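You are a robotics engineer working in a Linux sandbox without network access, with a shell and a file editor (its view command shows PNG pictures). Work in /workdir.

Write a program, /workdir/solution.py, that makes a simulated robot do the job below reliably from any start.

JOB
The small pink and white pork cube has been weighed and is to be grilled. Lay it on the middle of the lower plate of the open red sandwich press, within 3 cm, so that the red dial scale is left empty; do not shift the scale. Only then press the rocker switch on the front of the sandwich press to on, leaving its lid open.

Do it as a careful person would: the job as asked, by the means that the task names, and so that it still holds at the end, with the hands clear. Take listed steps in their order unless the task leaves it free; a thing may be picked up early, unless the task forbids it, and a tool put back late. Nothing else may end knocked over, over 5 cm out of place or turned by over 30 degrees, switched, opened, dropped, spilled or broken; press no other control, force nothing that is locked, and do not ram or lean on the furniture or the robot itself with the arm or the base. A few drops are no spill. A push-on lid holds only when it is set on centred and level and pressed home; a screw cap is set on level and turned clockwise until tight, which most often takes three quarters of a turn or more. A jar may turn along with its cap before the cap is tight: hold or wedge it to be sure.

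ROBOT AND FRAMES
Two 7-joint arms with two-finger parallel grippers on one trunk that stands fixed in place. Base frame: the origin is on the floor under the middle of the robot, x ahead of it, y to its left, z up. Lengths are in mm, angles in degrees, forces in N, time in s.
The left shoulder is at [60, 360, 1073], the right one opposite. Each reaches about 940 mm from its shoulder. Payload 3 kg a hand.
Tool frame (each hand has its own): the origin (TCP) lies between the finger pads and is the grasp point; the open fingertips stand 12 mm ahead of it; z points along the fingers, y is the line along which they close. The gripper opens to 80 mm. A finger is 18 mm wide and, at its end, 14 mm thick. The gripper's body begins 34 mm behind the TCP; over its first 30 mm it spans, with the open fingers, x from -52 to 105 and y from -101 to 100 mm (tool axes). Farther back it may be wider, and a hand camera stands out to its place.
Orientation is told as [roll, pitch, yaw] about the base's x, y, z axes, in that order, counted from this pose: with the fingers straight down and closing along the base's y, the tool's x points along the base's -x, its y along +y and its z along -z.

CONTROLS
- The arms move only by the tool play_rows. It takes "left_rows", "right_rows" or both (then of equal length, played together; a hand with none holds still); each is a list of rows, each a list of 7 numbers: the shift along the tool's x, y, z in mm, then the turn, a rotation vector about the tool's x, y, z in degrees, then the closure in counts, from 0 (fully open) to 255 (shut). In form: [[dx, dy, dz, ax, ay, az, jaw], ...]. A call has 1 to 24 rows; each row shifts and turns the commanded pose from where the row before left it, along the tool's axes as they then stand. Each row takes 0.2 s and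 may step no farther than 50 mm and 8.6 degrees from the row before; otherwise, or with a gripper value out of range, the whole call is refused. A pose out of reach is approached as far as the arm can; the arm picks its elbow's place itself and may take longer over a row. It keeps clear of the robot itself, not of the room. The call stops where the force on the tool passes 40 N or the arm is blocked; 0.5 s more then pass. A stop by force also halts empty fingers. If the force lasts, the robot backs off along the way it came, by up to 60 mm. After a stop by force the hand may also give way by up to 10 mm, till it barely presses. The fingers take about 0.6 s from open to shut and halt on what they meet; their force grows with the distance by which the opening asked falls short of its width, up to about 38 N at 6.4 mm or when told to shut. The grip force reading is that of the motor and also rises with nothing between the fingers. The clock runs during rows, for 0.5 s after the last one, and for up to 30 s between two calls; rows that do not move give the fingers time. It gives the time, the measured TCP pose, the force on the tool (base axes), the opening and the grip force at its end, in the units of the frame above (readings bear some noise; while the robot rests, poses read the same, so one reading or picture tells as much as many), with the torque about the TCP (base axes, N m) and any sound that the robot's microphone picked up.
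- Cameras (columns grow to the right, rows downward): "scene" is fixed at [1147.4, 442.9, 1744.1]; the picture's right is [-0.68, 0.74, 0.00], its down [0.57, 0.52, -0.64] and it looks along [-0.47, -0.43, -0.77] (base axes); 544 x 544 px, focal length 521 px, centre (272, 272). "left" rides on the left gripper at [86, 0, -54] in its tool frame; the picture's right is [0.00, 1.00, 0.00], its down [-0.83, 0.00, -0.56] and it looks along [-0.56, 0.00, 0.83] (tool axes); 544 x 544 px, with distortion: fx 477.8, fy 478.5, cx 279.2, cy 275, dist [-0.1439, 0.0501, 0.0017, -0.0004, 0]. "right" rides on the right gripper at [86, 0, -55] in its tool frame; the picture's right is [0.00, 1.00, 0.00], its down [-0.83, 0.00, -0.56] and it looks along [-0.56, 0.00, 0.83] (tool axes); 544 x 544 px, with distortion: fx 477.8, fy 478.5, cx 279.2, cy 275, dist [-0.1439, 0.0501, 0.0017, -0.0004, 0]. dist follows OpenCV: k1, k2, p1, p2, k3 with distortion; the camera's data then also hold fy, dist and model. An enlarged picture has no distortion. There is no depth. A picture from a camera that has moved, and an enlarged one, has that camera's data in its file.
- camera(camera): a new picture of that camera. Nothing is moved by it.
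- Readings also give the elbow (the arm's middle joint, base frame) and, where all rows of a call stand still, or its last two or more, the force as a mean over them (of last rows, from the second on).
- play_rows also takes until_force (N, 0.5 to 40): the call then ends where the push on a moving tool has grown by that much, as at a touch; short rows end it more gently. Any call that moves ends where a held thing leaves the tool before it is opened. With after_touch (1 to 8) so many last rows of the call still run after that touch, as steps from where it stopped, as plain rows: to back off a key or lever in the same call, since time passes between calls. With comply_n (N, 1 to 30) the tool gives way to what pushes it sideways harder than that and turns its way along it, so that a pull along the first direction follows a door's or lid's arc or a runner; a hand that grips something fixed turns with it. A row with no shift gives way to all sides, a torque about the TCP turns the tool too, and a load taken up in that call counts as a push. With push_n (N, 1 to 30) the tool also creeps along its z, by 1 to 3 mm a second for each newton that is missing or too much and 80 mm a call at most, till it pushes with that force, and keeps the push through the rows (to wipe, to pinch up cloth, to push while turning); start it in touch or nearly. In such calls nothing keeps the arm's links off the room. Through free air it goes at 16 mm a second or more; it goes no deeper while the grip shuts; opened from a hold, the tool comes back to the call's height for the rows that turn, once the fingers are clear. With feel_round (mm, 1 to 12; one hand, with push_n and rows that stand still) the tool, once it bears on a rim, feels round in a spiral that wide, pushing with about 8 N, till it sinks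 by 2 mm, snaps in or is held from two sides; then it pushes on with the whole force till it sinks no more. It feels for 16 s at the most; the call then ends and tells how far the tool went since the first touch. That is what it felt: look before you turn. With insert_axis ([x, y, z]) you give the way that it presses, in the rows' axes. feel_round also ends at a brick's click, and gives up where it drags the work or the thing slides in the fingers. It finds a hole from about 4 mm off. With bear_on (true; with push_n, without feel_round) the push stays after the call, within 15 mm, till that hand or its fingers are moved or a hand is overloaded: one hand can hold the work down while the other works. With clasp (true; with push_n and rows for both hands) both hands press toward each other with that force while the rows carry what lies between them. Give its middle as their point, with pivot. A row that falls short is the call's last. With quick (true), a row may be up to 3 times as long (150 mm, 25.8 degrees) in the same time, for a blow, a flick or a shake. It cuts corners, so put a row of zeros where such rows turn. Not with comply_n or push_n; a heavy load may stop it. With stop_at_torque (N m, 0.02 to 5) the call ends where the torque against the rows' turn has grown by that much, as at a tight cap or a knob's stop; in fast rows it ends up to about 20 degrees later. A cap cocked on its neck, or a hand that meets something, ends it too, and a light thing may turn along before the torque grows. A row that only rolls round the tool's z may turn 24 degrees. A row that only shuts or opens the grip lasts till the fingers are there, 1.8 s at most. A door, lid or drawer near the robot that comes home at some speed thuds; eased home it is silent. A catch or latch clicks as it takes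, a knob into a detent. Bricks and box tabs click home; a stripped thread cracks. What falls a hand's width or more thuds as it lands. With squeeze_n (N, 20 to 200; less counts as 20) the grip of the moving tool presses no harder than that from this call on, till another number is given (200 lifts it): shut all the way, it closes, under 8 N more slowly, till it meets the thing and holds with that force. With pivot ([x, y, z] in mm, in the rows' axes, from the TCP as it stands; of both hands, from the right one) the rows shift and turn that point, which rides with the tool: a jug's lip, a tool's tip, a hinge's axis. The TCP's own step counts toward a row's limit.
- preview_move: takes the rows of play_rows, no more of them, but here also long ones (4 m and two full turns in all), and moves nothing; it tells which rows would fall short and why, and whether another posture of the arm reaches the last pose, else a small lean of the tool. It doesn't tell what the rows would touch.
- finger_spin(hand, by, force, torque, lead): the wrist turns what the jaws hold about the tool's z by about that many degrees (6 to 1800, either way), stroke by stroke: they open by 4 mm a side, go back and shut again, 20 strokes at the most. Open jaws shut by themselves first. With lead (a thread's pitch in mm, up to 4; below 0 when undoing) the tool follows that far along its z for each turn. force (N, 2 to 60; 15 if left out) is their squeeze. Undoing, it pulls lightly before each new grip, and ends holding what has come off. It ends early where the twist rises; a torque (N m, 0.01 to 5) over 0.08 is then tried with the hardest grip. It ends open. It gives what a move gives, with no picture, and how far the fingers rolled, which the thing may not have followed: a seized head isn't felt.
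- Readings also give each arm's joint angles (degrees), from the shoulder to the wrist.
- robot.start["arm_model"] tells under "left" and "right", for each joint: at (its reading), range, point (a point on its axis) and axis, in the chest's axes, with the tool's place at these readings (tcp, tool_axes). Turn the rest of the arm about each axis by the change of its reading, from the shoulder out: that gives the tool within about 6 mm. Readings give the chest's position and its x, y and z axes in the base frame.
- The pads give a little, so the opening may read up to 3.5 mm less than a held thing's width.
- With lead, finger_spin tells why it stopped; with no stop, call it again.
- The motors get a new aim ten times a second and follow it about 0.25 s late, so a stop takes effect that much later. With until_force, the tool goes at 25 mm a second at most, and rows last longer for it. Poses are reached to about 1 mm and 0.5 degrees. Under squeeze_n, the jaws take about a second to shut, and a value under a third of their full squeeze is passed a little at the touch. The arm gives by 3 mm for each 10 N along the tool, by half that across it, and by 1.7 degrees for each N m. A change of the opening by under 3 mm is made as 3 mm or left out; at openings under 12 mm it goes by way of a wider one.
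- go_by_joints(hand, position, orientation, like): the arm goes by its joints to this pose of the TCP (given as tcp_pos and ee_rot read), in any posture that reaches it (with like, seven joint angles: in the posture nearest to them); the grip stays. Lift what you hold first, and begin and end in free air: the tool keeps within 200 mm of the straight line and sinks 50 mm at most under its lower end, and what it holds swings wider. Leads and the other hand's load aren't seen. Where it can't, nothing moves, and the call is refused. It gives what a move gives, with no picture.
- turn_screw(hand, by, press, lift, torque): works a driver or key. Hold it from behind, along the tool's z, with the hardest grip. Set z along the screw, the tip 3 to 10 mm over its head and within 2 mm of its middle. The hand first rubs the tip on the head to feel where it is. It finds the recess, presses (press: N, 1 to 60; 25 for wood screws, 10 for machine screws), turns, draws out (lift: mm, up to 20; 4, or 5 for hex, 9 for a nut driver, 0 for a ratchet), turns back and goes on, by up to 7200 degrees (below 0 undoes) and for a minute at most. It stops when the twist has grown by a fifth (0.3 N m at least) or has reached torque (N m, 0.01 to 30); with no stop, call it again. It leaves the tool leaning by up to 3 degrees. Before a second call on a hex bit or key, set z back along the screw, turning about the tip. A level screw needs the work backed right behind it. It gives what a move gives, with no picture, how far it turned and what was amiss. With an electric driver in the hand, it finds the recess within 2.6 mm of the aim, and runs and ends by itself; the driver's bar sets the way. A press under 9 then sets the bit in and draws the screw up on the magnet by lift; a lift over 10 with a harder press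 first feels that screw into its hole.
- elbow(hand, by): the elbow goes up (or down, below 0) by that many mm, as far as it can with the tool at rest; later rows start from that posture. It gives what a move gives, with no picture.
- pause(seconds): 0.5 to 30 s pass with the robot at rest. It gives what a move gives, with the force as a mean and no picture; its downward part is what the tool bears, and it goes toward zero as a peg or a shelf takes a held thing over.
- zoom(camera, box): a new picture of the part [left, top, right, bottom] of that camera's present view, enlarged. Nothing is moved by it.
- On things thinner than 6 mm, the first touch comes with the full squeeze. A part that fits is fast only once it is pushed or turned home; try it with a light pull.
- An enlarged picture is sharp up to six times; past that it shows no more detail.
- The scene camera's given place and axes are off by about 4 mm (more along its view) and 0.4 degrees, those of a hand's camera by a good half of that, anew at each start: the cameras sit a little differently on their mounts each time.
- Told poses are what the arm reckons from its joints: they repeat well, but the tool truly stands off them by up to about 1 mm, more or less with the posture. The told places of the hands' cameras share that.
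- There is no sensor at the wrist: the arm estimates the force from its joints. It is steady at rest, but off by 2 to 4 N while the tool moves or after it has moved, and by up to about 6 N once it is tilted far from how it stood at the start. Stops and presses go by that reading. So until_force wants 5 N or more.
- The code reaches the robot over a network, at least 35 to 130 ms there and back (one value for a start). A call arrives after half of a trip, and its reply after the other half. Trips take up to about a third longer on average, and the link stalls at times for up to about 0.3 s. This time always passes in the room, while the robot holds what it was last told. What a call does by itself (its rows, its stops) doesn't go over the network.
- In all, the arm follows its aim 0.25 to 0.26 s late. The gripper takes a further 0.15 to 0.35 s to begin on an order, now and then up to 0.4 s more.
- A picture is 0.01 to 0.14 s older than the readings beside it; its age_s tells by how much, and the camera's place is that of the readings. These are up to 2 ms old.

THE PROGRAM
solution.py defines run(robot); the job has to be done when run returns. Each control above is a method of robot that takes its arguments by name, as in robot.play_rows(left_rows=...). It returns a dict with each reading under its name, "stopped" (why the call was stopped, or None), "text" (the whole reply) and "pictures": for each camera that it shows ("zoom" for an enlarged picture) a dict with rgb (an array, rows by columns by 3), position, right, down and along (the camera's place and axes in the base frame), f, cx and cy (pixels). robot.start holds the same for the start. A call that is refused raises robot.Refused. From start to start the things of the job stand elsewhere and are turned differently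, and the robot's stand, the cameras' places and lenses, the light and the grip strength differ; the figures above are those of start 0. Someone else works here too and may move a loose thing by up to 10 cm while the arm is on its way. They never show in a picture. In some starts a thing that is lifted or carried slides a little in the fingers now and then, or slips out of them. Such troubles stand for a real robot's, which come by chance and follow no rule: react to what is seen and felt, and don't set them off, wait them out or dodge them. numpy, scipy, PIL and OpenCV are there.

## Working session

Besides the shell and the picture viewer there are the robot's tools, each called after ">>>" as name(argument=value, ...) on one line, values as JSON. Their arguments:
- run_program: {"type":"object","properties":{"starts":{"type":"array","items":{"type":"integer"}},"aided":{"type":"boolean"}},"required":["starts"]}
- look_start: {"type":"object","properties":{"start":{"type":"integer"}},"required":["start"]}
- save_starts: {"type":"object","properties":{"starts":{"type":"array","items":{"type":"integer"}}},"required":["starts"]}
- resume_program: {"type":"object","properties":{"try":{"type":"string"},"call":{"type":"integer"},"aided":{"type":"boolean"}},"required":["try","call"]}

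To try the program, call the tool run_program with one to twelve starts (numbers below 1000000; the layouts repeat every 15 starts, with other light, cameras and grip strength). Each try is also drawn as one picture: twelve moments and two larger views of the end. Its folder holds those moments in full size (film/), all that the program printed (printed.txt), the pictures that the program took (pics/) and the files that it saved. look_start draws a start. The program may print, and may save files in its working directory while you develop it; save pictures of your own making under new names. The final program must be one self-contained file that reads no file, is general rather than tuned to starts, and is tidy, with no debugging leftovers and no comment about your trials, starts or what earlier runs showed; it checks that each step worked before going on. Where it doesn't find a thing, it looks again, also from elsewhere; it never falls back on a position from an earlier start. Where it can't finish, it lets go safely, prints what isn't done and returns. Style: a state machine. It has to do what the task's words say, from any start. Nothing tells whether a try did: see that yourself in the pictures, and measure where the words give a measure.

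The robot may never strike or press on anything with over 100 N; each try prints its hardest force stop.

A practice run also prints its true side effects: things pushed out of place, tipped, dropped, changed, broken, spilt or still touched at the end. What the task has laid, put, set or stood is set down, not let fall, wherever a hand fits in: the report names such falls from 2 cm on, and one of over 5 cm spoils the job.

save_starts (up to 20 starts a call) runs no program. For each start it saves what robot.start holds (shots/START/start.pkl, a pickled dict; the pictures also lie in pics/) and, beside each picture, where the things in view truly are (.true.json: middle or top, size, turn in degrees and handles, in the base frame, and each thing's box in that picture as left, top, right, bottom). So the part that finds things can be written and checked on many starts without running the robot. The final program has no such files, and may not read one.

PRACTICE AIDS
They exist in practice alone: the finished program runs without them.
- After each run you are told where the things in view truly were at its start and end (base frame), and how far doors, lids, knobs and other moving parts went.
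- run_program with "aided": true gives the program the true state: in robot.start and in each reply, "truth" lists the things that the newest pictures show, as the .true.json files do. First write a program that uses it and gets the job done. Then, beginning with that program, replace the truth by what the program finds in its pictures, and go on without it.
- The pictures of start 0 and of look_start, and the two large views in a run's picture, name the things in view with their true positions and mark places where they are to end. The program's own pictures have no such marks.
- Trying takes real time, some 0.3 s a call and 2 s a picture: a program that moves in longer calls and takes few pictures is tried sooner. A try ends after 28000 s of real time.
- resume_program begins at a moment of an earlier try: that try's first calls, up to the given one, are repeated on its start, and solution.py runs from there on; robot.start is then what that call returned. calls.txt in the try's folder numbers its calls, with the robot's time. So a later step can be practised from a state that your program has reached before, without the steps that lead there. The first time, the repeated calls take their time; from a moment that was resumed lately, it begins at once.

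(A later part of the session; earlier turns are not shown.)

View /workdir/dev/ends27.jpg

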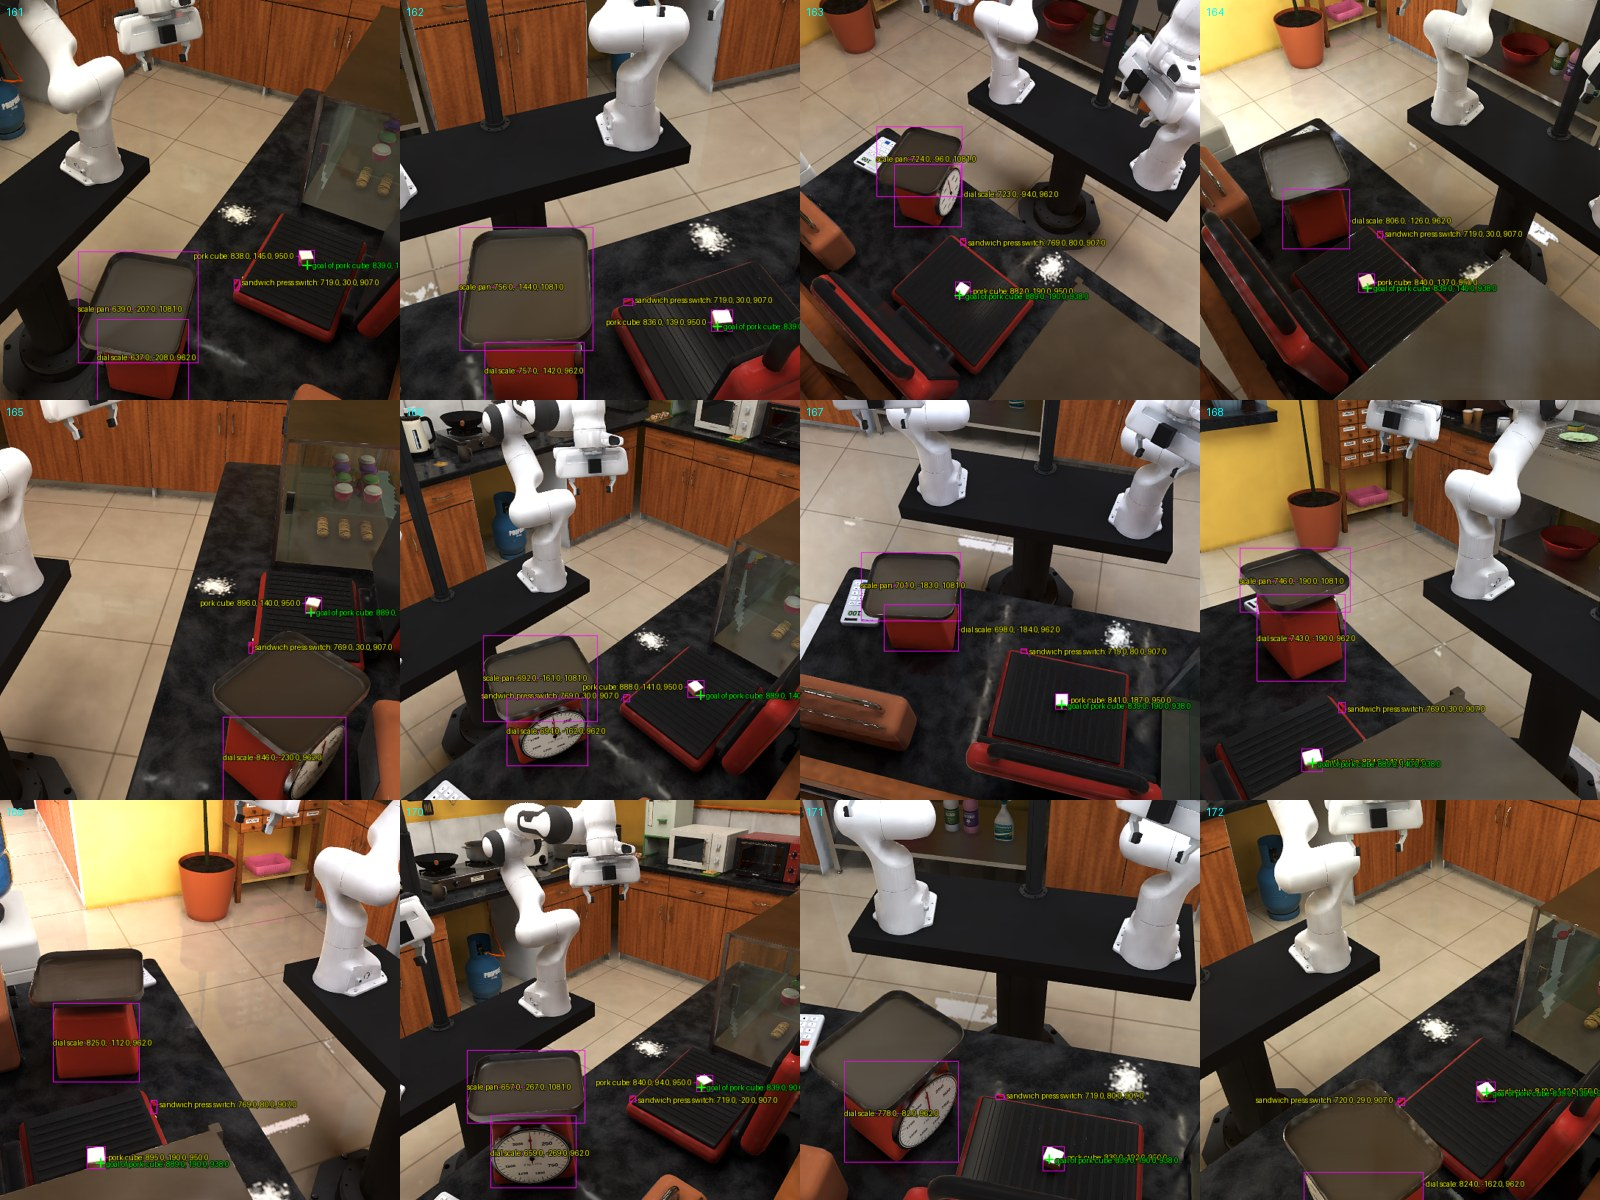

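View /workdir/runs/027_start165/film.png

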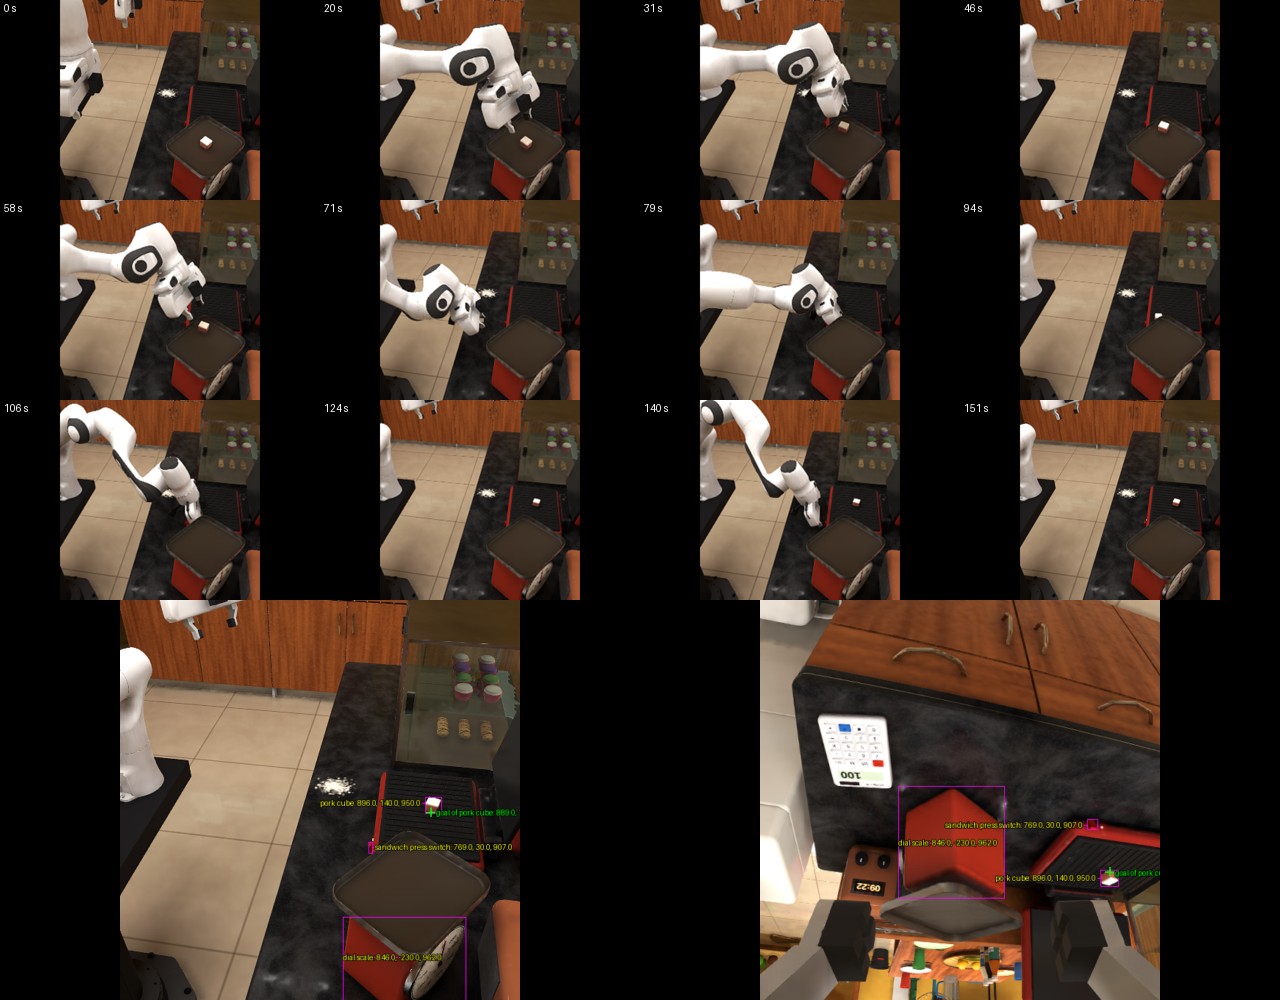

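>>> run_program(starts=[173,174,175,176,177,178,179,180,181,182,183,184])

```text
start 173: the program ran to its end; ended at 140 s after 67 calls; force stops 0; side effects: none; picture: runs/028_start173/film.png
truly, at the start (base frame, mm): pork cube middle [844.0, -187.0, 1093.0], turned -137.0 degrees; second sandwich press plate top [889.0, 140.0, 938.0], turned -90.0 degrees; sandwich press switch middle [769.0, 30.0, 908.0], turned to -7.0 degrees (shut -7.0, open 7.0); dial scale middle [842.0, -189.0, 962.0], turned -47.0 degrees; scale pan middle [844.0, -187.0, 1080.0], slid to 0.2 (shut -3.0, open 24.0); right cake case door middle [838.0, 520.0, 1060.0], slid to 0.0 (shut 0.0, open 240.0)
truly, at the end (base frame, mm): pork cube middle [890.0, 146.0, 950.0], turned 166.0 degrees; second sandwich press plate top [889.0, 140.0, 938.0], turned -90.0 degrees; sandwich press switch middle [769.0, 30.0, 907.0], turned to 7.0 degrees (shut -7.0, open 7.0); dial scale middle [842.0, -189.0, 962.0], turned -47.0 degrees
truly, parts that move: sandwich press switch turns from -7 (shut) to 7 (open) degrees: -7 at the start, -7 to 7 on the way, 7 at the end; scale pan slides from -3 (shut) to 24 (open) mm: 0.2 at the start, 0 to 0.3 on the way, 0 at the end; right cake case door slides from 0 (shut) to 240 (open) mm: 0 at the start, 0 to 0 on the way, 0 at the end; radio volume knob turns from 0 (shut) to 270 (open) degrees: 0 at the start, 0 to 0 on the way, 0 at the end; radio tuning knob turns from 0 (shut) to 270 (open) degrees: 0 at the start, 0 to 0 on the way, 0 at the end; sandwich press plate turns from 0 (shut) to 100 (open) degrees: 100 at the start, 100 to 100 on the way, 100 at the end; battery drawer slides from 0 (shut) to 370 (open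) mm: 0 at the start, 0 to 0 on the way, 0 at the end; game drawer slides from 0 (shut) to 370 (open) mm: 0 at the start, 0 to 0 on the way, 0 at the end
The cube isn't seen between the fingers; aiming again.
Done: the cube lies on the middle of the plate and the press is on.

start 174: the program ran to its end; ended at 86 s after 44 calls; force stops 0; side effects: none; picture: runs/028_start174/film.png
truly, at the start (base frame, mm): pork cube middle [638.0, -159.0, 1093.0], turned -90.0 degrees; second sandwich press plate top [839.0, 190.0, 938.0], turned -90.0 degrees; sandwich press switch middle [719.0, 80.0, 908.0], turned to -7.0 degrees (shut -7.0, open 7.0); dial scale middle [638.0, -162.0, 962.0], turned 0.0 degrees; scale pan middle [638.0, -159.0, 1080.0], slid to 0.2 (shut -3.0, open 24.0)
truly, at the end (base frame, mm): pork cube middle [840.0, 195.0, 950.0], turned -102.0 degrees; second sandwich press plate top [839.0, 190.0, 938.0], turned -90.0 degrees; sandwich press switch middle [719.0, 80.0, 907.0], turned to 7.0 degrees (shut -7.0, open 7.0); dial scale middle [638.0, -162.0, 962.0], turned 0.0 degrees; scale pan middle [638.0, -159.0, 1081.0], slid to 0.0 (shut -3.0, open 24.0)
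truly, parts that move: sandwich press switch turns from -7 (shut) to 7 (open) degrees: -7 at the start, -7 to 7 on the way, 7 at the end; scale pan slides from -3 (shut) to 24 (open) mm: 0.2 at the start, 0 to 0.3 on the way, 0 at the end; radio volume knob turns from 0 (shut) to 270 (open) degrees: 0 at the start, 0 to 0 on the way, 0 at the end; radio tuning knob turns from 0 (shut) to 270 (open) degrees: 0 at the start, 0 to 0 on the way, 0 at the end; battery drawer slides from 0 (shut) to 370 (open) mm: 0 at the start, 0 to 0 on the way, 0 at the end; sandwich press plate turns from 0 (shut) to 100 (open) degrees: 100 at the start, 100 to 100 on the way, 100 at the end; game drawer slides from 0 (shut) to 370 (open) mm: 0 at the start, 0 to 0 on the way, 0 at the end; receipt drawer slides from 0 (shut) to 370 (open) mm: 0 at the start, 0 to 0 on the way, 0 at the end
Done: the cube lies on the middle of the plate and the press is on.

start 175: the program ran to its end; ended at 145 s after 63 calls; force stops 0; side effects: none; picture: runs/028_start175/film.png
truly, at the start (base frame, mm): pork cube middle [738.0, -133.0, 1093.0], turned -109.0 degrees; second sandwich press plate top [839.0, 140.0, 938.0], turned -90.0 degrees; sandwich press switch middle [719.0, 30.0, 908.0], turned to -7.0 degrees (shut -7.0, open 7.0); dial scale middle [737.0, -135.0, 962.0], turned -19.0 degrees; scale pan middle [738.0, -133.0, 1080.0], slid to 0.2 (shut -3.0, open 24.0); calculator middle [660.0, -420.0, 890.0], turned -80.0 degrees; radio volume knob middle [921.0, -352.0, 936.0], turned to 0.0 degrees (shut 0.0, open 270.0); radio tuning knob middle [921.0, -399.0, 936.0], turned to 0.0 degrees (shut 0.0, open 270.0); radio middle [972.0, -300.0, 976.0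], turned -90.0 degrees
truly, at the end (base frame, mm): pork cube middle [831.0, 138.0, 950.0], turned -86.0 degrees; second sandwich press plate top [839.0, 140.0, 938.0], turned -90.0 degrees; sandwich press switch middle [719.0, 30.0, 907.0], turned to 7.0 degrees (shut -7.0, open 7.0); dial scale middle [737.0, -135.0, 962.0], turned -19.0 degrees; scale pan middle [738.0, -133.0, 1081.0], slid to 0.0 (shut -3.0, open 24.0)
truly, parts that move: sandwich press switch turns from -7 (shut) to 7 (open) degrees: -7 at the start, -7 to 7 on the way, 7 at the end; scale pan slides from -3 (shut) to 24 (open) mm: 0.2 at the start, 0 to 0.2 on the way, 0 at the end; radio volume knob turns from 0 (shut) to 270 (open) degrees: 0 at the start, 0 to 0 on the way, 0 at the end; radio tuning knob turns from 0 (shut) to 270 (open) degrees: 0 at the start, 0 to 0 on the way, 0 at the end; sandwich press plate turns from 0 (shut) to 100 (open) degrees: 100 at the start, 100 to 100 on the way, 100 at the end; game drawer slides from 0 (shut) to 370 (open) mm: 0 at the start, 0 to 0 on the way, 0 at the end; battery drawer slides from 0 (shut) to 370 (open) mm: 0 at the start, 0 to 0 on the way, 0 at the end; right cake case door slides from 0 (shut) to 240 (open) mm: 0 at the start, 0 to 0 on the way, 0 at the end
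Trouble in 'aim_at_cube': the cube isn't where it was.
Trouble in 'aim_at_cube': the cube isn't where it was.
Done: the cube lies on the middle of the plate and the press is on.

start 176: the program ran to its end; ended at 81 s after 42 calls; force stops 0; side effects: none; picture: runs/028_start176/film.png
truly, at the start (base frame, mm): pork cube middle [639.0, -207.0, 1093.0], turned -163.0 degrees; second sandwich press plate top [839.0, 140.0, 938.0], turned -90.0 degrees; sandwich press switch middle [719.0, 30.0, 908.0], turned to -7.0 degrees (shut -7.0, open 7.0); dial scale middle [637.0, -208.0, 962.0], turned -73.0 degrees; scale pan middle [639.0, -207.0, 1080.0], slid to 0.2 (shut -3.0, open 24.0); calculator middle [660.0, -420.0, 890.0], turned -80.0 degrees
truly, at the end (base frame, mm): pork cube middle [839.0, 141.0, 950.0], turned -146.0 degrees; second sandwich press plate top [840.0, 139.0, 938.0], turned -90.0 degrees; sandwich press switch middle [721.0, 28.0, 907.0], turned to 7.0 degrees (shut -7.0, open 7.0); dial scale middle [637.0, -208.0, 962.0], turned -73.0 degrees; scale pan middle [639.0, -207.0, 1081.0], slid to 0.0 (shut -3.0, open 24.0)
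truly, parts that move: sandwich press switch turns from -7 (shut) to 7 (open) degrees: -7 at the start, -7 to 7 on the way, 7 at the end; scale pan slides from -3 (shut) to 24 (open) mm: 0.2 at the start, 0 to 0.2 on the way, 0 at the end; radio volume knob turns from 0 (shut) to 270 (open) degrees: 0 at the start, 0 to 0 on the way, 0 at the end; radio tuning knob turns from 0 (shut) to 270 (open) degrees: 0 at the start, 0 to 0 on the way, 0 at the end; battery drawer slides from 0 (shut) to 370 (open) mm: 0 at the start, 0 to 0 on the way, 0 at the end; sandwich press plate turns from 0 (shut) to 100 (open) degrees: 100 at the start, 100 to 100 on the way, 100 at the end; game drawer slides from 0 (shut) to 370 (open) mm: 0 at the start, 0 to 0 on the way, 0 at the end; right cake case door slides from 0 (shut) to 240 (open) mm: 0 at the start, 0 to 0 on the way, 0 at the end
Done: the cube lies on the middle of the plate and the press is on.

start 177: the program ran to its end; ended at 147 s after 68 calls; force stops 0; side effects: none; picture: runs/028_start177/film.png
truly, at the start (base frame, mm): pork cube middle [756.0, -144.0, 1093.0], turned 71.0 degrees; second sandwich press plate top [839.0, 140.0, 938.0], turned -90.0 degrees; sandwich press switch middle [719.0, 30.0, 908.0], turned to -7.0 degrees (shut -7.0, open 7.0); dial scale middle [757.0, -142.0, 962.0], turned 161.0 degrees; scale pan middle [756.0, -144.0, 1080.0], slid to 0.2 (shut -3.0, open 24.0); right cake case door middle [788.0, 520.0, 1060.0], slid to 0.0 (shut 0.0, open 240.0); sandwich press middle [856.0, 140.0, 914.0], turned -90.0 degrees; sandwich press plate middle [1019.0, 140.0, 1086.0], turned to 100.0 degrees (shut 0.0, open 100.0); steamed cake middle [975.0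, 450.0, 1070.0], turned -90.0 degrees
truly, at the end (base frame, mm): pork cube middle [836.0, 145.0, 950.0], turned -15.0 degrees; second sandwich press plate top [839.0, 140.0, 938.0], turned -90.0 degrees; sandwich press switch middle [719.0, 30.0, 907.0], turned to 7.0 degrees (shut -7.0, open 7.0); dial scale middle [757.0, -142.0, 962.0], turned 161.0 degrees; scale pan middle [756.0, -144.0, 1081.0], slid to 0.0 (shut -3.0, open 24.0)
truly, parts that move: sandwich press switch turns from -7 (shut) to 7 (open) degrees: -7 at the start, -7 to 7 on the way, 7 at the end; scale pan slides from -3 (shut) to 24 (open) mm: 0.2 at the start, 0 to 0.2 on the way, 0 at the end; right cake case door slides from 0 (shut) to 240 (open) mm: 0 at the start, 0 to 0 on the way, 0 at the end; sandwich press plate turns from 0 (shut) to 100 (open) degrees: 100 at the start, 100 to 100 on the way, 100 at the end; radio volume knob turns from 0 (shut) to 270 (open) degrees: 0 at the start, 0 to 0 on the way, 0 at the end; radio tuning knob turns from 0 (shut) to 270 (open) degrees: 0 at the start, 0 to 0 on the way, 0 at the end; game drawer slides from 0 (shut) to 370 (open) mm: 0 at the start, 0 to 0 on the way, 0 at the end; receipt drawer slides from 0 (shut) to 370 (open) mm: 0 at the start, 0 to 0 on the way, 0 at the end
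Done: the cube lies on the middle of the plate and the press is on.

start 178: the program ran to its end; ended at 75 s after 40 calls; force stops 0; side effects: none; picture: runs/028_start178/film.png
truly, at the start (base frame, mm): pork cube middle [724.0, -96.0, 1093.0], turned 110.0 degrees; second sandwich press plate top [889.0, 190.0, 938.0], turned -90.0 degrees; sandwich press switch middle [769.0, 80.0, 908.0], turned to -7.0 degrees (shut -7.0, open 7.0); dial scale middle [723.0, -94.0, 962.0], turned -160.0 degrees; scale pan middle [724.0, -96.0, 1080.0], slid to 0.2 (shut -3.0, open 24.0)
truly, at the end (base frame, mm): pork cube middle [887.0, 193.0, 950.0], turned 149.0 degrees; second sandwich press plate top [889.0, 190.0, 938.0], turned -90.0 degrees; sandwich press switch middle [769.0, 80.0, 907.0], turned to 7.0 degrees (shut -7.0, open 7.0); dial scale middle [723.0, -94.0, 962.0], turned -160.0 degrees; scale pan middle [724.0, -96.0, 1081.0], slid to 0.0 (shut -3.0, open 24.0)
truly, parts that move: sandwich press switch turns from -7 (shut) to 7 (open) degrees: -7 at the start, -7 to 7 on the way, 7 at the end; scale pan slides from -3 (shut) to 24 (open) mm: 0.2 at the start, 0 to 0.4 on the way, 0 at the end; radio volume knob turns from 0 (shut) to 270 (open) degrees: 0 at the start, 0 to 0 on the way, 0 at the end; sandwich press plate turns from 0 (shut) to 100 (open) degrees: 100 at the start, 100 to 100 on the way, 100 at the end; radio tuning knob turns from 0 (shut) to 270 (open) degrees: 0 at the start, 0 to 0 on the way, 0 at the end; game drawer slides from 0 (shut) to 370 (open) mm: 0 at the start, 0 to 0 on the way, 0 at the end; battery drawer slides from 0 (shut) to 370 (open) mm: 0 at the start, 0 to 0 on the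 way, 0 at the end; receipt drawer slides from 0 (shut) to 370 (open) mm: 0 at the start, 0 to 0 on the way, 0 at the end
Done: the cube lies on the middle of the plate and the press is on.

start 179: the program ran to its end; ended at 90 s after 47 calls; force stops 0; side effects: none; picture: runs/028_start179/film.png
truly, at the start (base frame, mm): pork cube middle [804.0, -125.0, 1093.0], turned -18.0 degrees; second sandwich press plate top [839.0, 140.0, 938.0], turned -90.0 degrees; sandwich press switch middle [719.0, 30.0, 908.0], turned to -7.0 degrees (shut -7.0, open 7.0); dial scale middle [806.0, -126.0, 962.0], turned 72.0 degrees; scale pan middle [804.0, -125.0, 1080.0], slid to 0.2 (shut -3.0, open 24.0); right cake case door middle [788.0, 520.0, 1060.0], slid to 0.0 (shut 0.0, open 240.0); steamed cake middle [905.0, 450.0, 1070.0], turned -90.0 degrees; calculator middle [660.0, -420.0, 890.0], turned -80.0 degrees; radio volume knob middle [920.0, -352.0, 936.0], turned to 0.0 degrees (shut 0.0, open 270.0); radio middle [972.0, -300.0, 976.0], turned -90.0 degrees; steamed cake middle [905.0, 510.0, 1070.0], turned -90.0 degrees
truly, at the end (base frame, mm): pork cube middle [835.0, 136.0, 950.0], turned -16.0 degrees; second sandwich press plate top [839.0, 140.0, 938.0], turned -90.0 degrees; sandwich press switch middle [719.0, 29.0, 907.0], turned to 7.0 degrees (shut -7.0, open 7.0); dial scale middle [806.0, -126.0, 962.0], turned 72.0 degrees
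truly, parts that move: sandwich press switch turns from -7 (shut) to 7 (open) degrees: -7 at the start, -7 to 7 on the way, 7 at the end; scale pan slides from -3 (shut) to 24 (open) mm: 0.2 at the start, 0 to 0.3 on the way, 0 at the end; right cake case door slides from 0 (shut) to 240 (open) mm: 0 at the start, 0 to 0 on the way, 0 at the end; radio volume knob turns from 0 (shut) to 270 (open) degrees: 0 at the start, 0 to 0 on the way, 0 at the end; sandwich press plate turns from 0 (shut) to 100 (open) degrees: 100 at the start, 100 to 100 on the way, 100 at the end; radio tuning knob turns from 0 (shut) to 270 (open) degrees: 0 at the start, 0 to 0 on the way, 0 at the end; game drawer slides from 0 (shut) to 370 (open) mm: 0 at the start, 0 to 0 on the way, 0 at the end; battery drawer slides from 0 (shut) to 370 (open) mm: 0 at the start, 0 to 0 on the way, 0 at the end
Done: the cube lies on the middle of the plate and the press is on.

start 180: the program ran to its end; ended at 144 s after 75 calls; force stops 0; side effects: none; picture: runs/028_start180/film.png
truly, at the start (base frame, mm): pork cube middle [844.0, -229.0, 1093.0], turned -36.0 degrees; second sandwich press plate top [889.0, 140.0, 938.0], turned -90.0 degrees; sandwich press switch middle [769.0, 30.0, 908.0], turned to -7.0 degrees (shut -7.0, open 7.0); dial scale middle [846.0, -231.0, 962.0], turned 54.0 degrees; scale pan middle [844.0, -229.0, 1080.0], slid to 0.2 (shut -3.0, open 24.0); calculator middle [710.0, -420.0, 890.0], turned -80.0 degrees; right cake case door middle [838.0, 520.0, 1060.0], slid to 0.0 (shut 0.0, open 240.0)
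truly, at the end (base frame, mm): pork cube middle [888.0, 145.0, 950.0], turned 6.0 degrees; second sandwich press plate top [890.0, 139.0, 938.0], turned -90.0 degrees; sandwich press switch middle [771.0, 28.0, 907.0], turned to 7.0 degrees (shut -7.0, open 7.0); dial scale middle [846.0, -231.0, 962.0], turned 54.0 degrees
truly, parts that move: sandwich press switch turns from -7 (shut) to 7 (open) degrees: -7 at the start, -7 to 7 on the way, 7 at the end; scale pan slides from -3 (shut) to 24 (open) mm: 0.2 at the start, 0 to 0.3 on the way, 0 at the end; right cake case door slides from 0 (shut) to 240 (open) mm: 0 at the start, 0 to 0 on the way, 0 at the end; radio volume knob turns from 0 (shut) to 270 (open) degrees: 0 at the start, 0 to 0 on the way, 0 at the end; radio tuning knob turns from 0 (shut) to 270 (open) degrees: 0 at the start, 0 to 0 on the way, 0 at the end; sandwich press plate turns from 0 (shut) to 100 (open) degrees: 100 at the start, 100 to 100 on the way, 100 at the end; battery drawer slides from 0 (shut) to 370 (open) mm: 0 at the start, 0 to 0 on the way, 0 at the end; game drawer slides from 0 (shut) to 370 (open) mm: 0 at the start, 0 to 0 on the way, 0 at the end
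The cube isn't seen between the fingers; aiming again.
Done: the cube lies on the middle of the plate and the press is on.

start 181: the program ran to its end; ended at 142 s after 72 calls; force stops 0; side effects: none; picture: runs/028_start181/film.png
truly, at the start (base frame, mm): pork cube middle [692.0, -161.0, 1093.0], turned -21.0 degrees; second sandwich press plate top [889.0, 140.0, 938.0], turned -90.0 degrees; sandwich press switch middle [769.0, 30.0, 908.0], turned to -7.0 degrees (shut -7.0, open 7.0); dial scale middle [694.0, -162.0, 962.0], turned 69.0 degrees; scale pan middle [692.0, -161.0, 1080.0], slid to 0.2 (shut -3.0, open 24.0)
truly, at the end (base frame, mm): pork cube middle [887.0, 141.0, 950.0], turned -15.0 degrees; second sandwich press plate top [889.0, 140.0, 938.0], turned -90.0 degrees; sandwich press switch middle [769.0, 30.0, 907.0], turned to 7.0 degrees (shut -7.0, open 7.0); dial scale middle [694.0, -162.0, 962.0], turned 69.0 degrees; scale pan middle [692.0, -161.0, 1081.0], slid to 0.0 (shut -3.0, open 24.0)
truly, parts that move: sandwich press switch turns from -7 (shut) to 7 (open) degrees: -7 at the start, -7 to 7 on the way, 7 at the end; scale pan slides from -3 (shut) to 24 (open) mm: 0.2 at the start, 0 to 1.6 on the way, 0 at the end; radio volume knob turns from 0 (shut) to 270 (open) degrees: 0 at the start, 0 to 0 on the way, 0 at the end; radio tuning knob turns from 0 (shut) to 270 (open) degrees: 0 at the start, 0 to 0 on the way, 0 at the end; battery drawer slides from 0 (shut) to 370 (open) mm: 0 at the start, 0 to 0 on the way, 0 at the end; sandwich press plate turns from 0 (shut) to 100 (open) degrees: 100 at the start, 100 to 100 on the way, 100 at the end; game drawer slides from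 0 (shut) to 370 (open) mm: 0 at the start, 0 to 0 on the way, 0 at the end; right cake case door slides from 0 (shut) to 240 (open) mm: 0 at the start, 0 to 0 on the way, 0 at the end
The cube isn't seen between the fingers; aiming again.
Done: the cube lies on the middle of the plate and the press is on.

start 182: the program ran to its end; ended at 90 s after 47 calls; force stops 0; side effects: none; picture: runs/028_start182/film.png
truly, at the start (base frame, mm): pork cube middle [701.0, -183.0, 1093.0], turned -170.0 degrees; second sandwich press plate top [839.0, 190.0, 938.0], turned -90.0 degrees; sandwich press switch middle [719.0, 80.0, 908.0], turned to -7.0 degrees (shut -7.0, open 7.0); dial scale middle [699.0, -183.0, 962.0], turned -80.0 degrees; scale pan middle [701.0, -183.0, 1080.0], slid to 0.2 (shut -3.0, open 24.0); right cake case door middle [788.0, 570.0, 1060.0], slid to 0.0 (shut 0.0, open 240.0); sandwich press middle [856.0, 190.0, 914.0], turned -90.0 degrees; steamed cake middle [905.0, 500.0, 1070.0], turned -90.0 degrees
truly, at the end (base frame, mm): pork cube middle [838.0, 190.0, 950.0], turned -173.0 degrees; second sandwich press plate top [839.0, 190.0, 938.0], turned -90.0 degrees; sandwich press switch middle [719.0, 80.0, 907.0], turned to 7.0 degrees (shut -7.0, open 7.0); dial scale middle [699.0, -183.0, 962.0], turned -80.0 degrees; scale pan middle [701.0, -183.0, 1081.0], slid to 0.0 (shut -3.0, open 24.0)
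truly, parts that move: sandwich press switch turns from -7 (shut) to 7 (open) degrees: -7 at the start, -7 to 7 on the way, 7 at the end; scale pan slides from -3 (shut) to 24 (open) mm: 0.2 at the start, 0 to 0.2 on the way, 0 at the end; right cake case door slides from 0 (shut) to 240 (open) mm: 0 at the start, 0 to 0 on the way, 0 at the end; radio volume knob turns from 0 (shut) to 270 (open) degrees: 0 at the start, 0 to 0 on the way, 0 at the end; radio tuning knob turns from 0 (shut) to 270 (open) degrees: 0 at the start, 0 to 0 on the way, 0 at the end; battery drawer slides from 0 (shut) to 370 (open) mm: 0 at the start, 0 to 0 on the way, 0 at the end; sandwich press plate turns from 0 (shut) to 100 (open) degrees: 100 at the start, 100 to 100 on the way, 100 at the end; game drawer slides from 0 (shut) to 370 (open) mm: 0 at the start, 0 to 0 on the way, 0 at the end
Done: the cube lies on the middle of the plate and the press is on.

start 183: the program ran to its end; ended at 143 s after 67 calls; force stops 0; side effects: none; picture: runs/028_start183/film.png
truly, at the start (base frame, mm): pork cube middle [746.0, -190.0, 1093.0], turned -178.0 degrees; second sandwich press plate top [889.0, 140.0, 938.0], turned -90.0 degrees; sandwich press switch middle [769.0, 30.0, 908.0], turned to -7.0 degrees (shut -7.0, open 7.0); dial scale middle [743.0, -190.0, 962.0], turned -88.0 degrees; scale pan middle [746.0, -190.0, 1080.0], slid to 0.2 (shut -3.0, open 24.0)
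truly, at the end (base frame, mm): pork cube middle [893.0, 140.0, 950.0], turned 166.0 degrees; second sandwich press plate top [889.0, 140.0, 938.0], turned -90.0 degrees; sandwich press switch middle [769.0, 30.0, 907.0], turned to 7.0 degrees (shut -7.0, open 7.0); dial scale middle [743.0, -190.0, 962.0], turned -88.0 degrees; scale pan middle [746.0, -190.0, 1081.0], slid to 0.0 (shut -3.0, open 24.0)
truly, parts that move: sandwich press switch turns from -7 (shut) to 7 (open) degrees: -7 at the start, -7 to 7 on the way, 7 at the end; scale pan slides from -3 (shut) to 24 (open) mm: 0.2 at the start, 0 to 0.3 on the way, 0 at the end; radio volume knob turns from 0 (shut) to 270 (open) degrees: 0 at the start, 0 to 0 on the way, 0 at the end; radio tuning knob turns from 0 (shut) to 270 (open) degrees: 0 at the start, 0 to 0 on the way, 0 at the end; battery drawer slides from 0 (shut) to 370 (open) mm: 0 at the start, 0 to 0 on the way, 0 at the end; game drawer slides from 0 (shut) to 370 (open) mm: 0 at the start, 0 to 0 on the way, 0 at the end; sandwich press plate turns from 0 (shut) to 100 (open) degrees: 100 at the start, 100 to 100 on the way, 100 at the end; receipt drawer slides from 0 (shut) to 370 (open) mm: 0 at the start, 0 to 0 on the way, 0 at the end
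Done: the cube lies on the middle of the plate and the press is on.

start 184: the program ran to its end; ended at 288 s after 144 calls; force stops 0; side effects: none; picture: runs/028_start184/film.png
truly, at the start (base frame, mm): pork cube middle [826.0, -110.0, 1093.0], turned -106.0 degrees; second sandwich press plate top [889.0, 190.0, 938.0], turned -90.0 degrees; sandwich press switch middle [769.0, 80.0, 908.0], turned to -7.0 degrees (shut -7.0, open 7.0); dial scale middle [825.0, -112.0, 962.0], turned -16.0 degrees; scale pan middle [826.0, -110.0, 1080.0], slid to 0.2 (shut -3.0, open 24.0); calculator middle [710.0, -370.0, 890.0], turned -80.0 degrees
truly, at the end (base frame, mm): pork cube middle [889.0, 194.0, 950.0], turned 169.0 degrees; second sandwich press plate top [889.0, 190.0, 938.0], turned -90.0 degrees; sandwich press switch middle [769.0, 80.0, 907.0], turned to 7.0 degrees (shut -7.0, open 7.0); dial scale middle [825.0, -112.0, 962.0], turned -16.0 degrees
truly, parts that move: sandwich press switch turns from -7 (shut) to 7 (open) degrees: -7 at the start, -7 to 7 on the way, 7 at the end; scale pan slides from -3 (shut) to 24 (open) mm: 0.2 at the start, 0 to 0.3 on the way, 0 at the end; sandwich press plate turns from 0 (shut) to 100 (open) degrees: 100 at the start, 100 to 100 on the way, 100 at the end; radio volume knob turns from 0 (shut) to 270 (open) degrees: 0 at the start, 0 to 0 on the way, 0 at the end; radio tuning knob turns from 0 (shut) to 270 (open) degrees: 0 at the start, 0 to 0 on the way, 0 at the end; battery drawer slides from 0 (shut) to 370 (open) mm: 0 at the start, 0 to 0 on the way, 0 at the end; game drawer slides from 0 (shut) to 370 (open) mm: 0 at the start, 0 to 0 on the way, 0 at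 the end; receipt drawer slides from 0 (shut) to 370 (open) mm: 0 at the start, 0 to 0 on the way, 0 at the end
Trouble in 'carry': the left arm was stopped: stopped in row 8 (left hand): the held thing left the tool; the commanded pose is now the measured one.
Trouble in 'carry': the left arm was stopped: stopped in row 9 (left hand): the held thing left the tool; the commanded pose is now the measured one.
The cube isn't seen between the fingers; aiming again.
Trouble in 'carry': the left arm was stopped: stopped in row 12 (left hand): the held thing left the tool; the commanded pose is now the measured one.
The cube isn't seen between the fingers; aiming again.
Done: the cube lies on the middle of the plate and the press is on.
```

```bash
cd /workdir && cmp solution.py dev/final_v5.py && python3 - <<'EOF'
from PIL import Image, ImageDraw
S=range(173,185); W=Image.new('RGB',(4*400,3*400))
for i,s in enumerate(S):
    im=Image.open(f'runs/028_start{s}/film.png').convert('RGB').crop((120,600,520,1000))
    ImageDraw.Draw(im).text((6,6),str(s),fill=(0,255,255)); W.paste(im,(i%4*400,i//4*400))
W.save('dev/ends28.jpg',quality=88)
EOF
ls runs/028_start175/pics | grep png | tr '\n' ' '; echo; ls runs/028_start173/pics | grep png | tr '\n' ' '
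```

```text
000_left.png 000_right.png 000_scene.png 003_left.png 004_right.png 010_left.png 015_left.png 016_right.png 022_left.png 027_left.png 028_right.png 034_left.png 039_left.png 052_left.png 056_left.png 057_right.png 061_left.png 076_left.png 079_left.png 080_right.png 
000_left.png 000_right.png 000_scene.png 004_left.png 005_right.png 010_right.png 016_right.png 019_right.png 035_right.png 040_left.png 041_right.png 045_left.png 049_left.png 060_left.png 064_left.png 065_right.png 069_left.png 082_left.png 085_left.png 086_right.png 
```

View /workdir/dev/ends28.jpg

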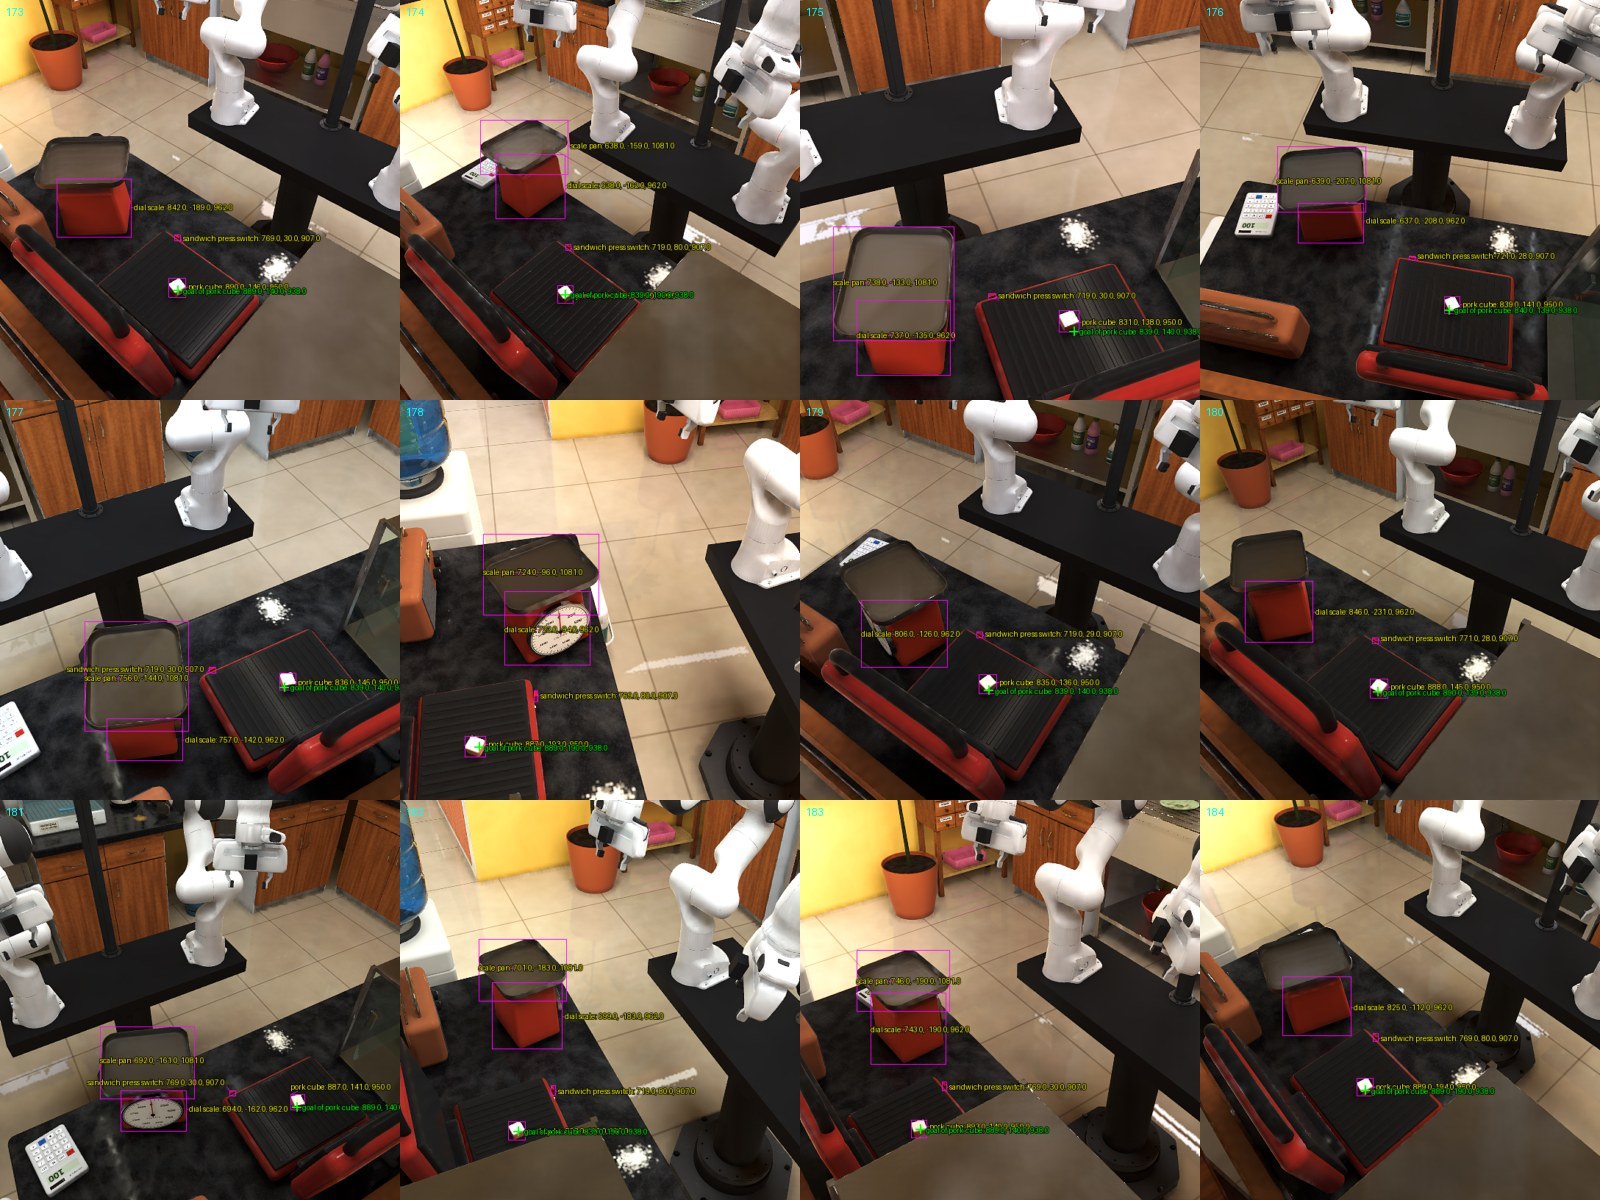

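View /workdir/runs/028_start184/film.png

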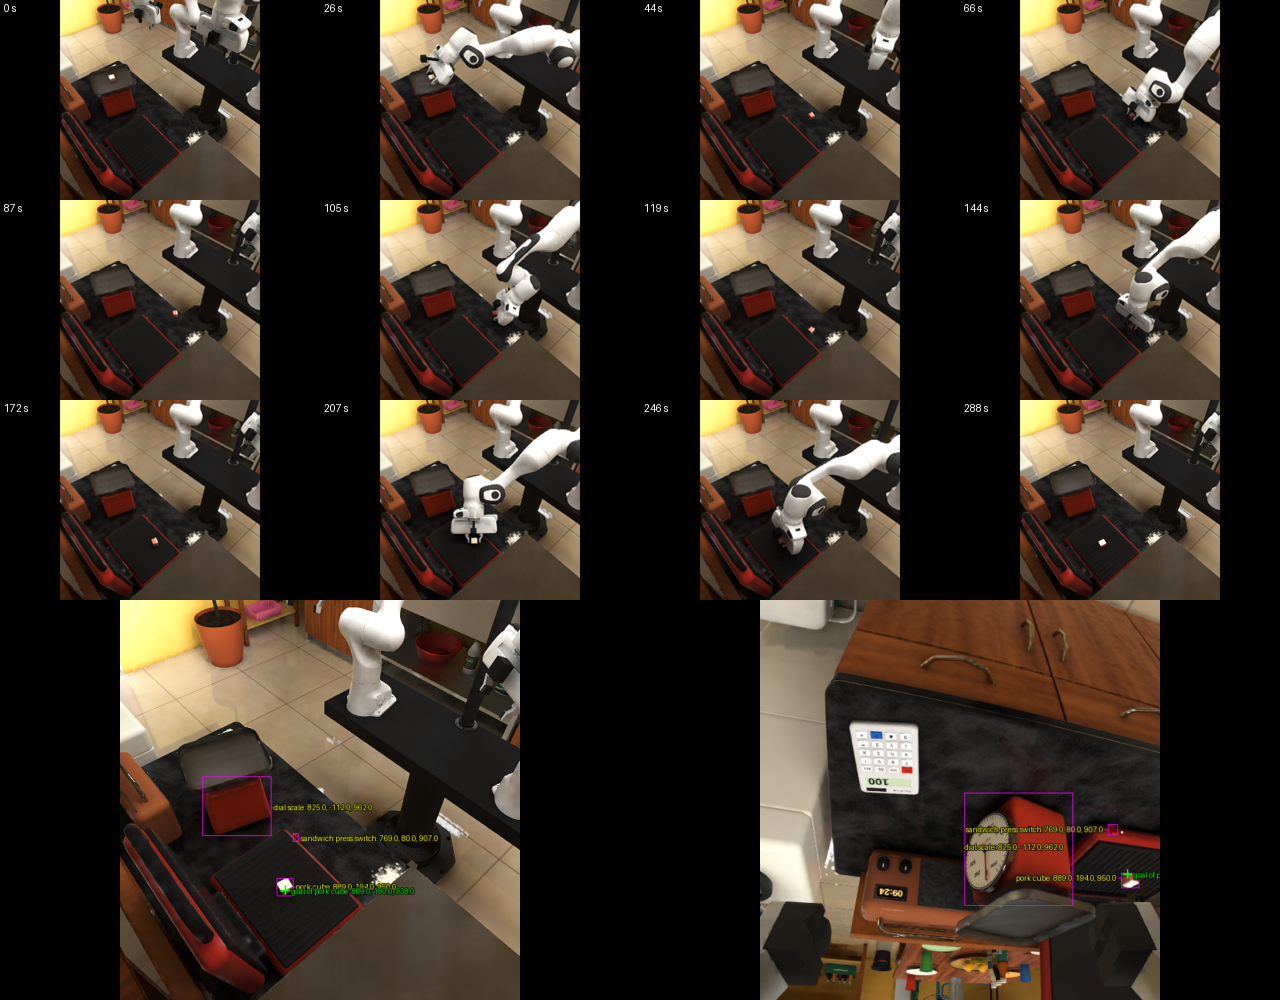

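View /workdir/runs/028_start175/film.png

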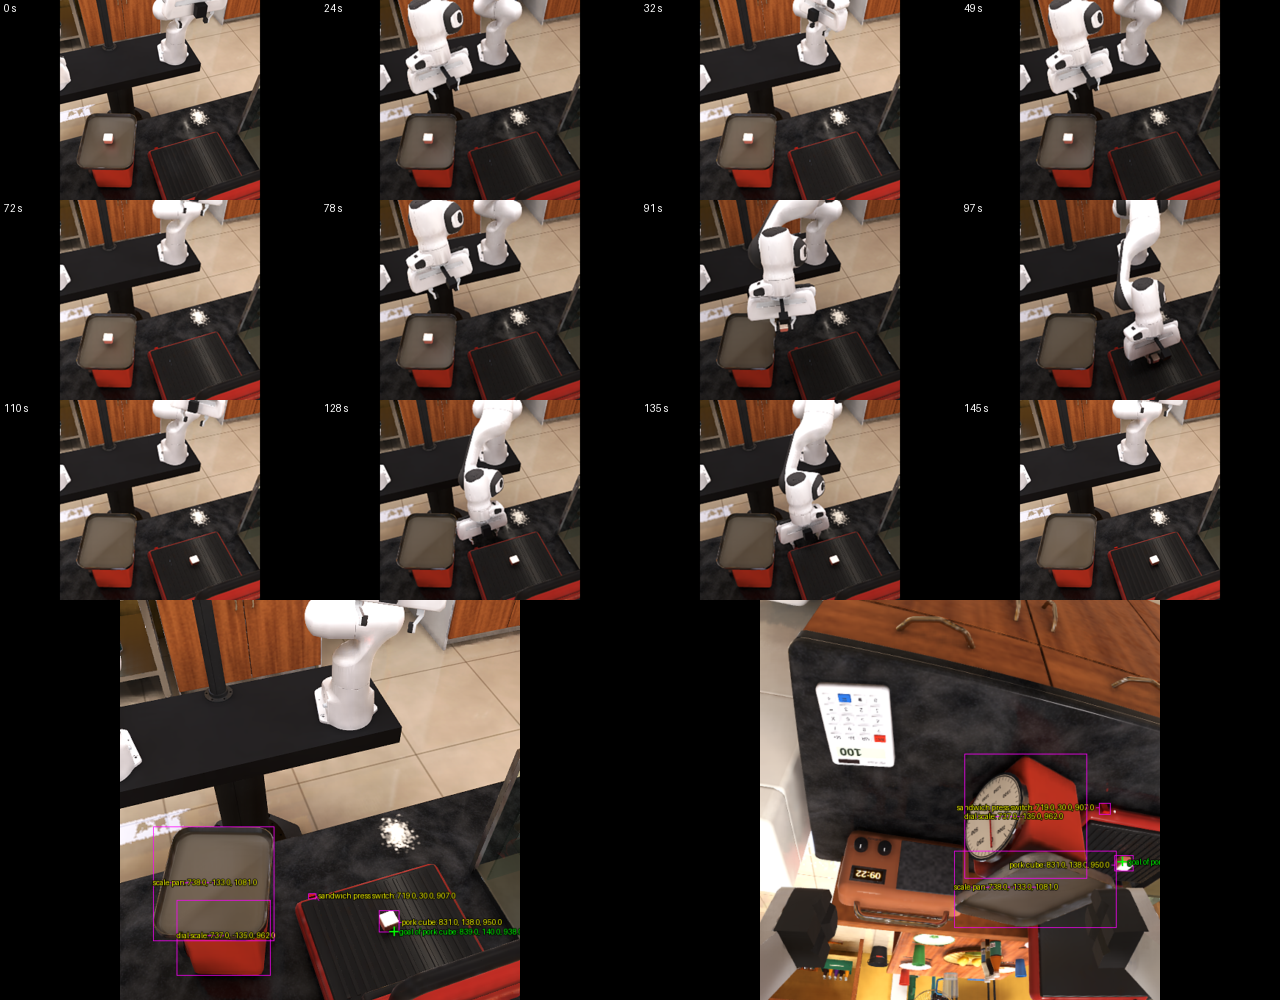

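```bash
cd /workdir && cat dev/ds.py; cat runs/028_start175/pics/010_left.json; python3 - <<'EOF'
from PIL import Image
W=Image.new('RGB',(544*3,544*2))
for i,f in enumerate(['175/pics/010_left','175/pics/022_left','175/pics/034_left','175/pics/039_left','173/pics/010_right','173/pics/016_right']):
    W.paste(Image.open(f'runs/028_start{f}.png').convert('RGB'),(i%3*544,i//3*544))
W.save('dev/v.jpg',quality=90)
EOF
```

```text
exec(open('dev/ev2.py').read().split("\nif __name__")[0])
import glob,re,os
def load_run(d):
    """list of dicts: view, kind (state that took it), scale, press, cube estimate after that state"""
    pics=sorted(p for p in glob.glob(d+'/pics/*.png') if not os.path.basename(p).startswith('000') and ('left' in p or 'right' in p))
    out=[];pend=[];sc=pr=None
    P=lambda line,k:(lambda m:m and Cube(*map(float,m.group(1).split())))(re.search(k+r'\(([^)]*)\)',line))
    for line in open(d+'/log.txt'):
        if line.startswith('   look'):
            n=int(line.split()[1]); k=pickle.load(open(f'{d}/v{n:02d}.pkl','rb'))
            pend.append(dict(k,file=pics[n-1],run=d))
        elif re.match('[a-z]',line) and not line.startswith('lamp'):
            sc=P(line,'sc') or sc; pr=P(line,'pr') or pr
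            for k in pend: out.append(dict(k,kind=line.split()[0],scale=sc,press=pr,cube=P(line,'cu')))
            pend=[]
    return out
def view_of(k):
    j=json.load(open(k['file'][:-3]+'json')); j['rgb']=cv2.imread(k['file'])[:,:,::-1]
    F=finger_points(k['width']); pose=k['pose']
    return View(j,[F[F[:,1]*s>0]@tool_axes(pose).T+pose[:3] for s in (-1,1)])
{"position": [739.8, -143.0, 1250.3], "right": [-0.3849, -0.9229, 0.0083], "down": [-0.9203, 0.3845, 0.0734], "along": [-0.071, 0.0206, -0.9972], "f": 477.8, "cx": 279.2, "cy": 275.0, "fy": 478.5, "dist": [-0.1439, 0.0501, 0.0017, -0.0004, 0], "model": "radial", "age_s": 0.046}
```

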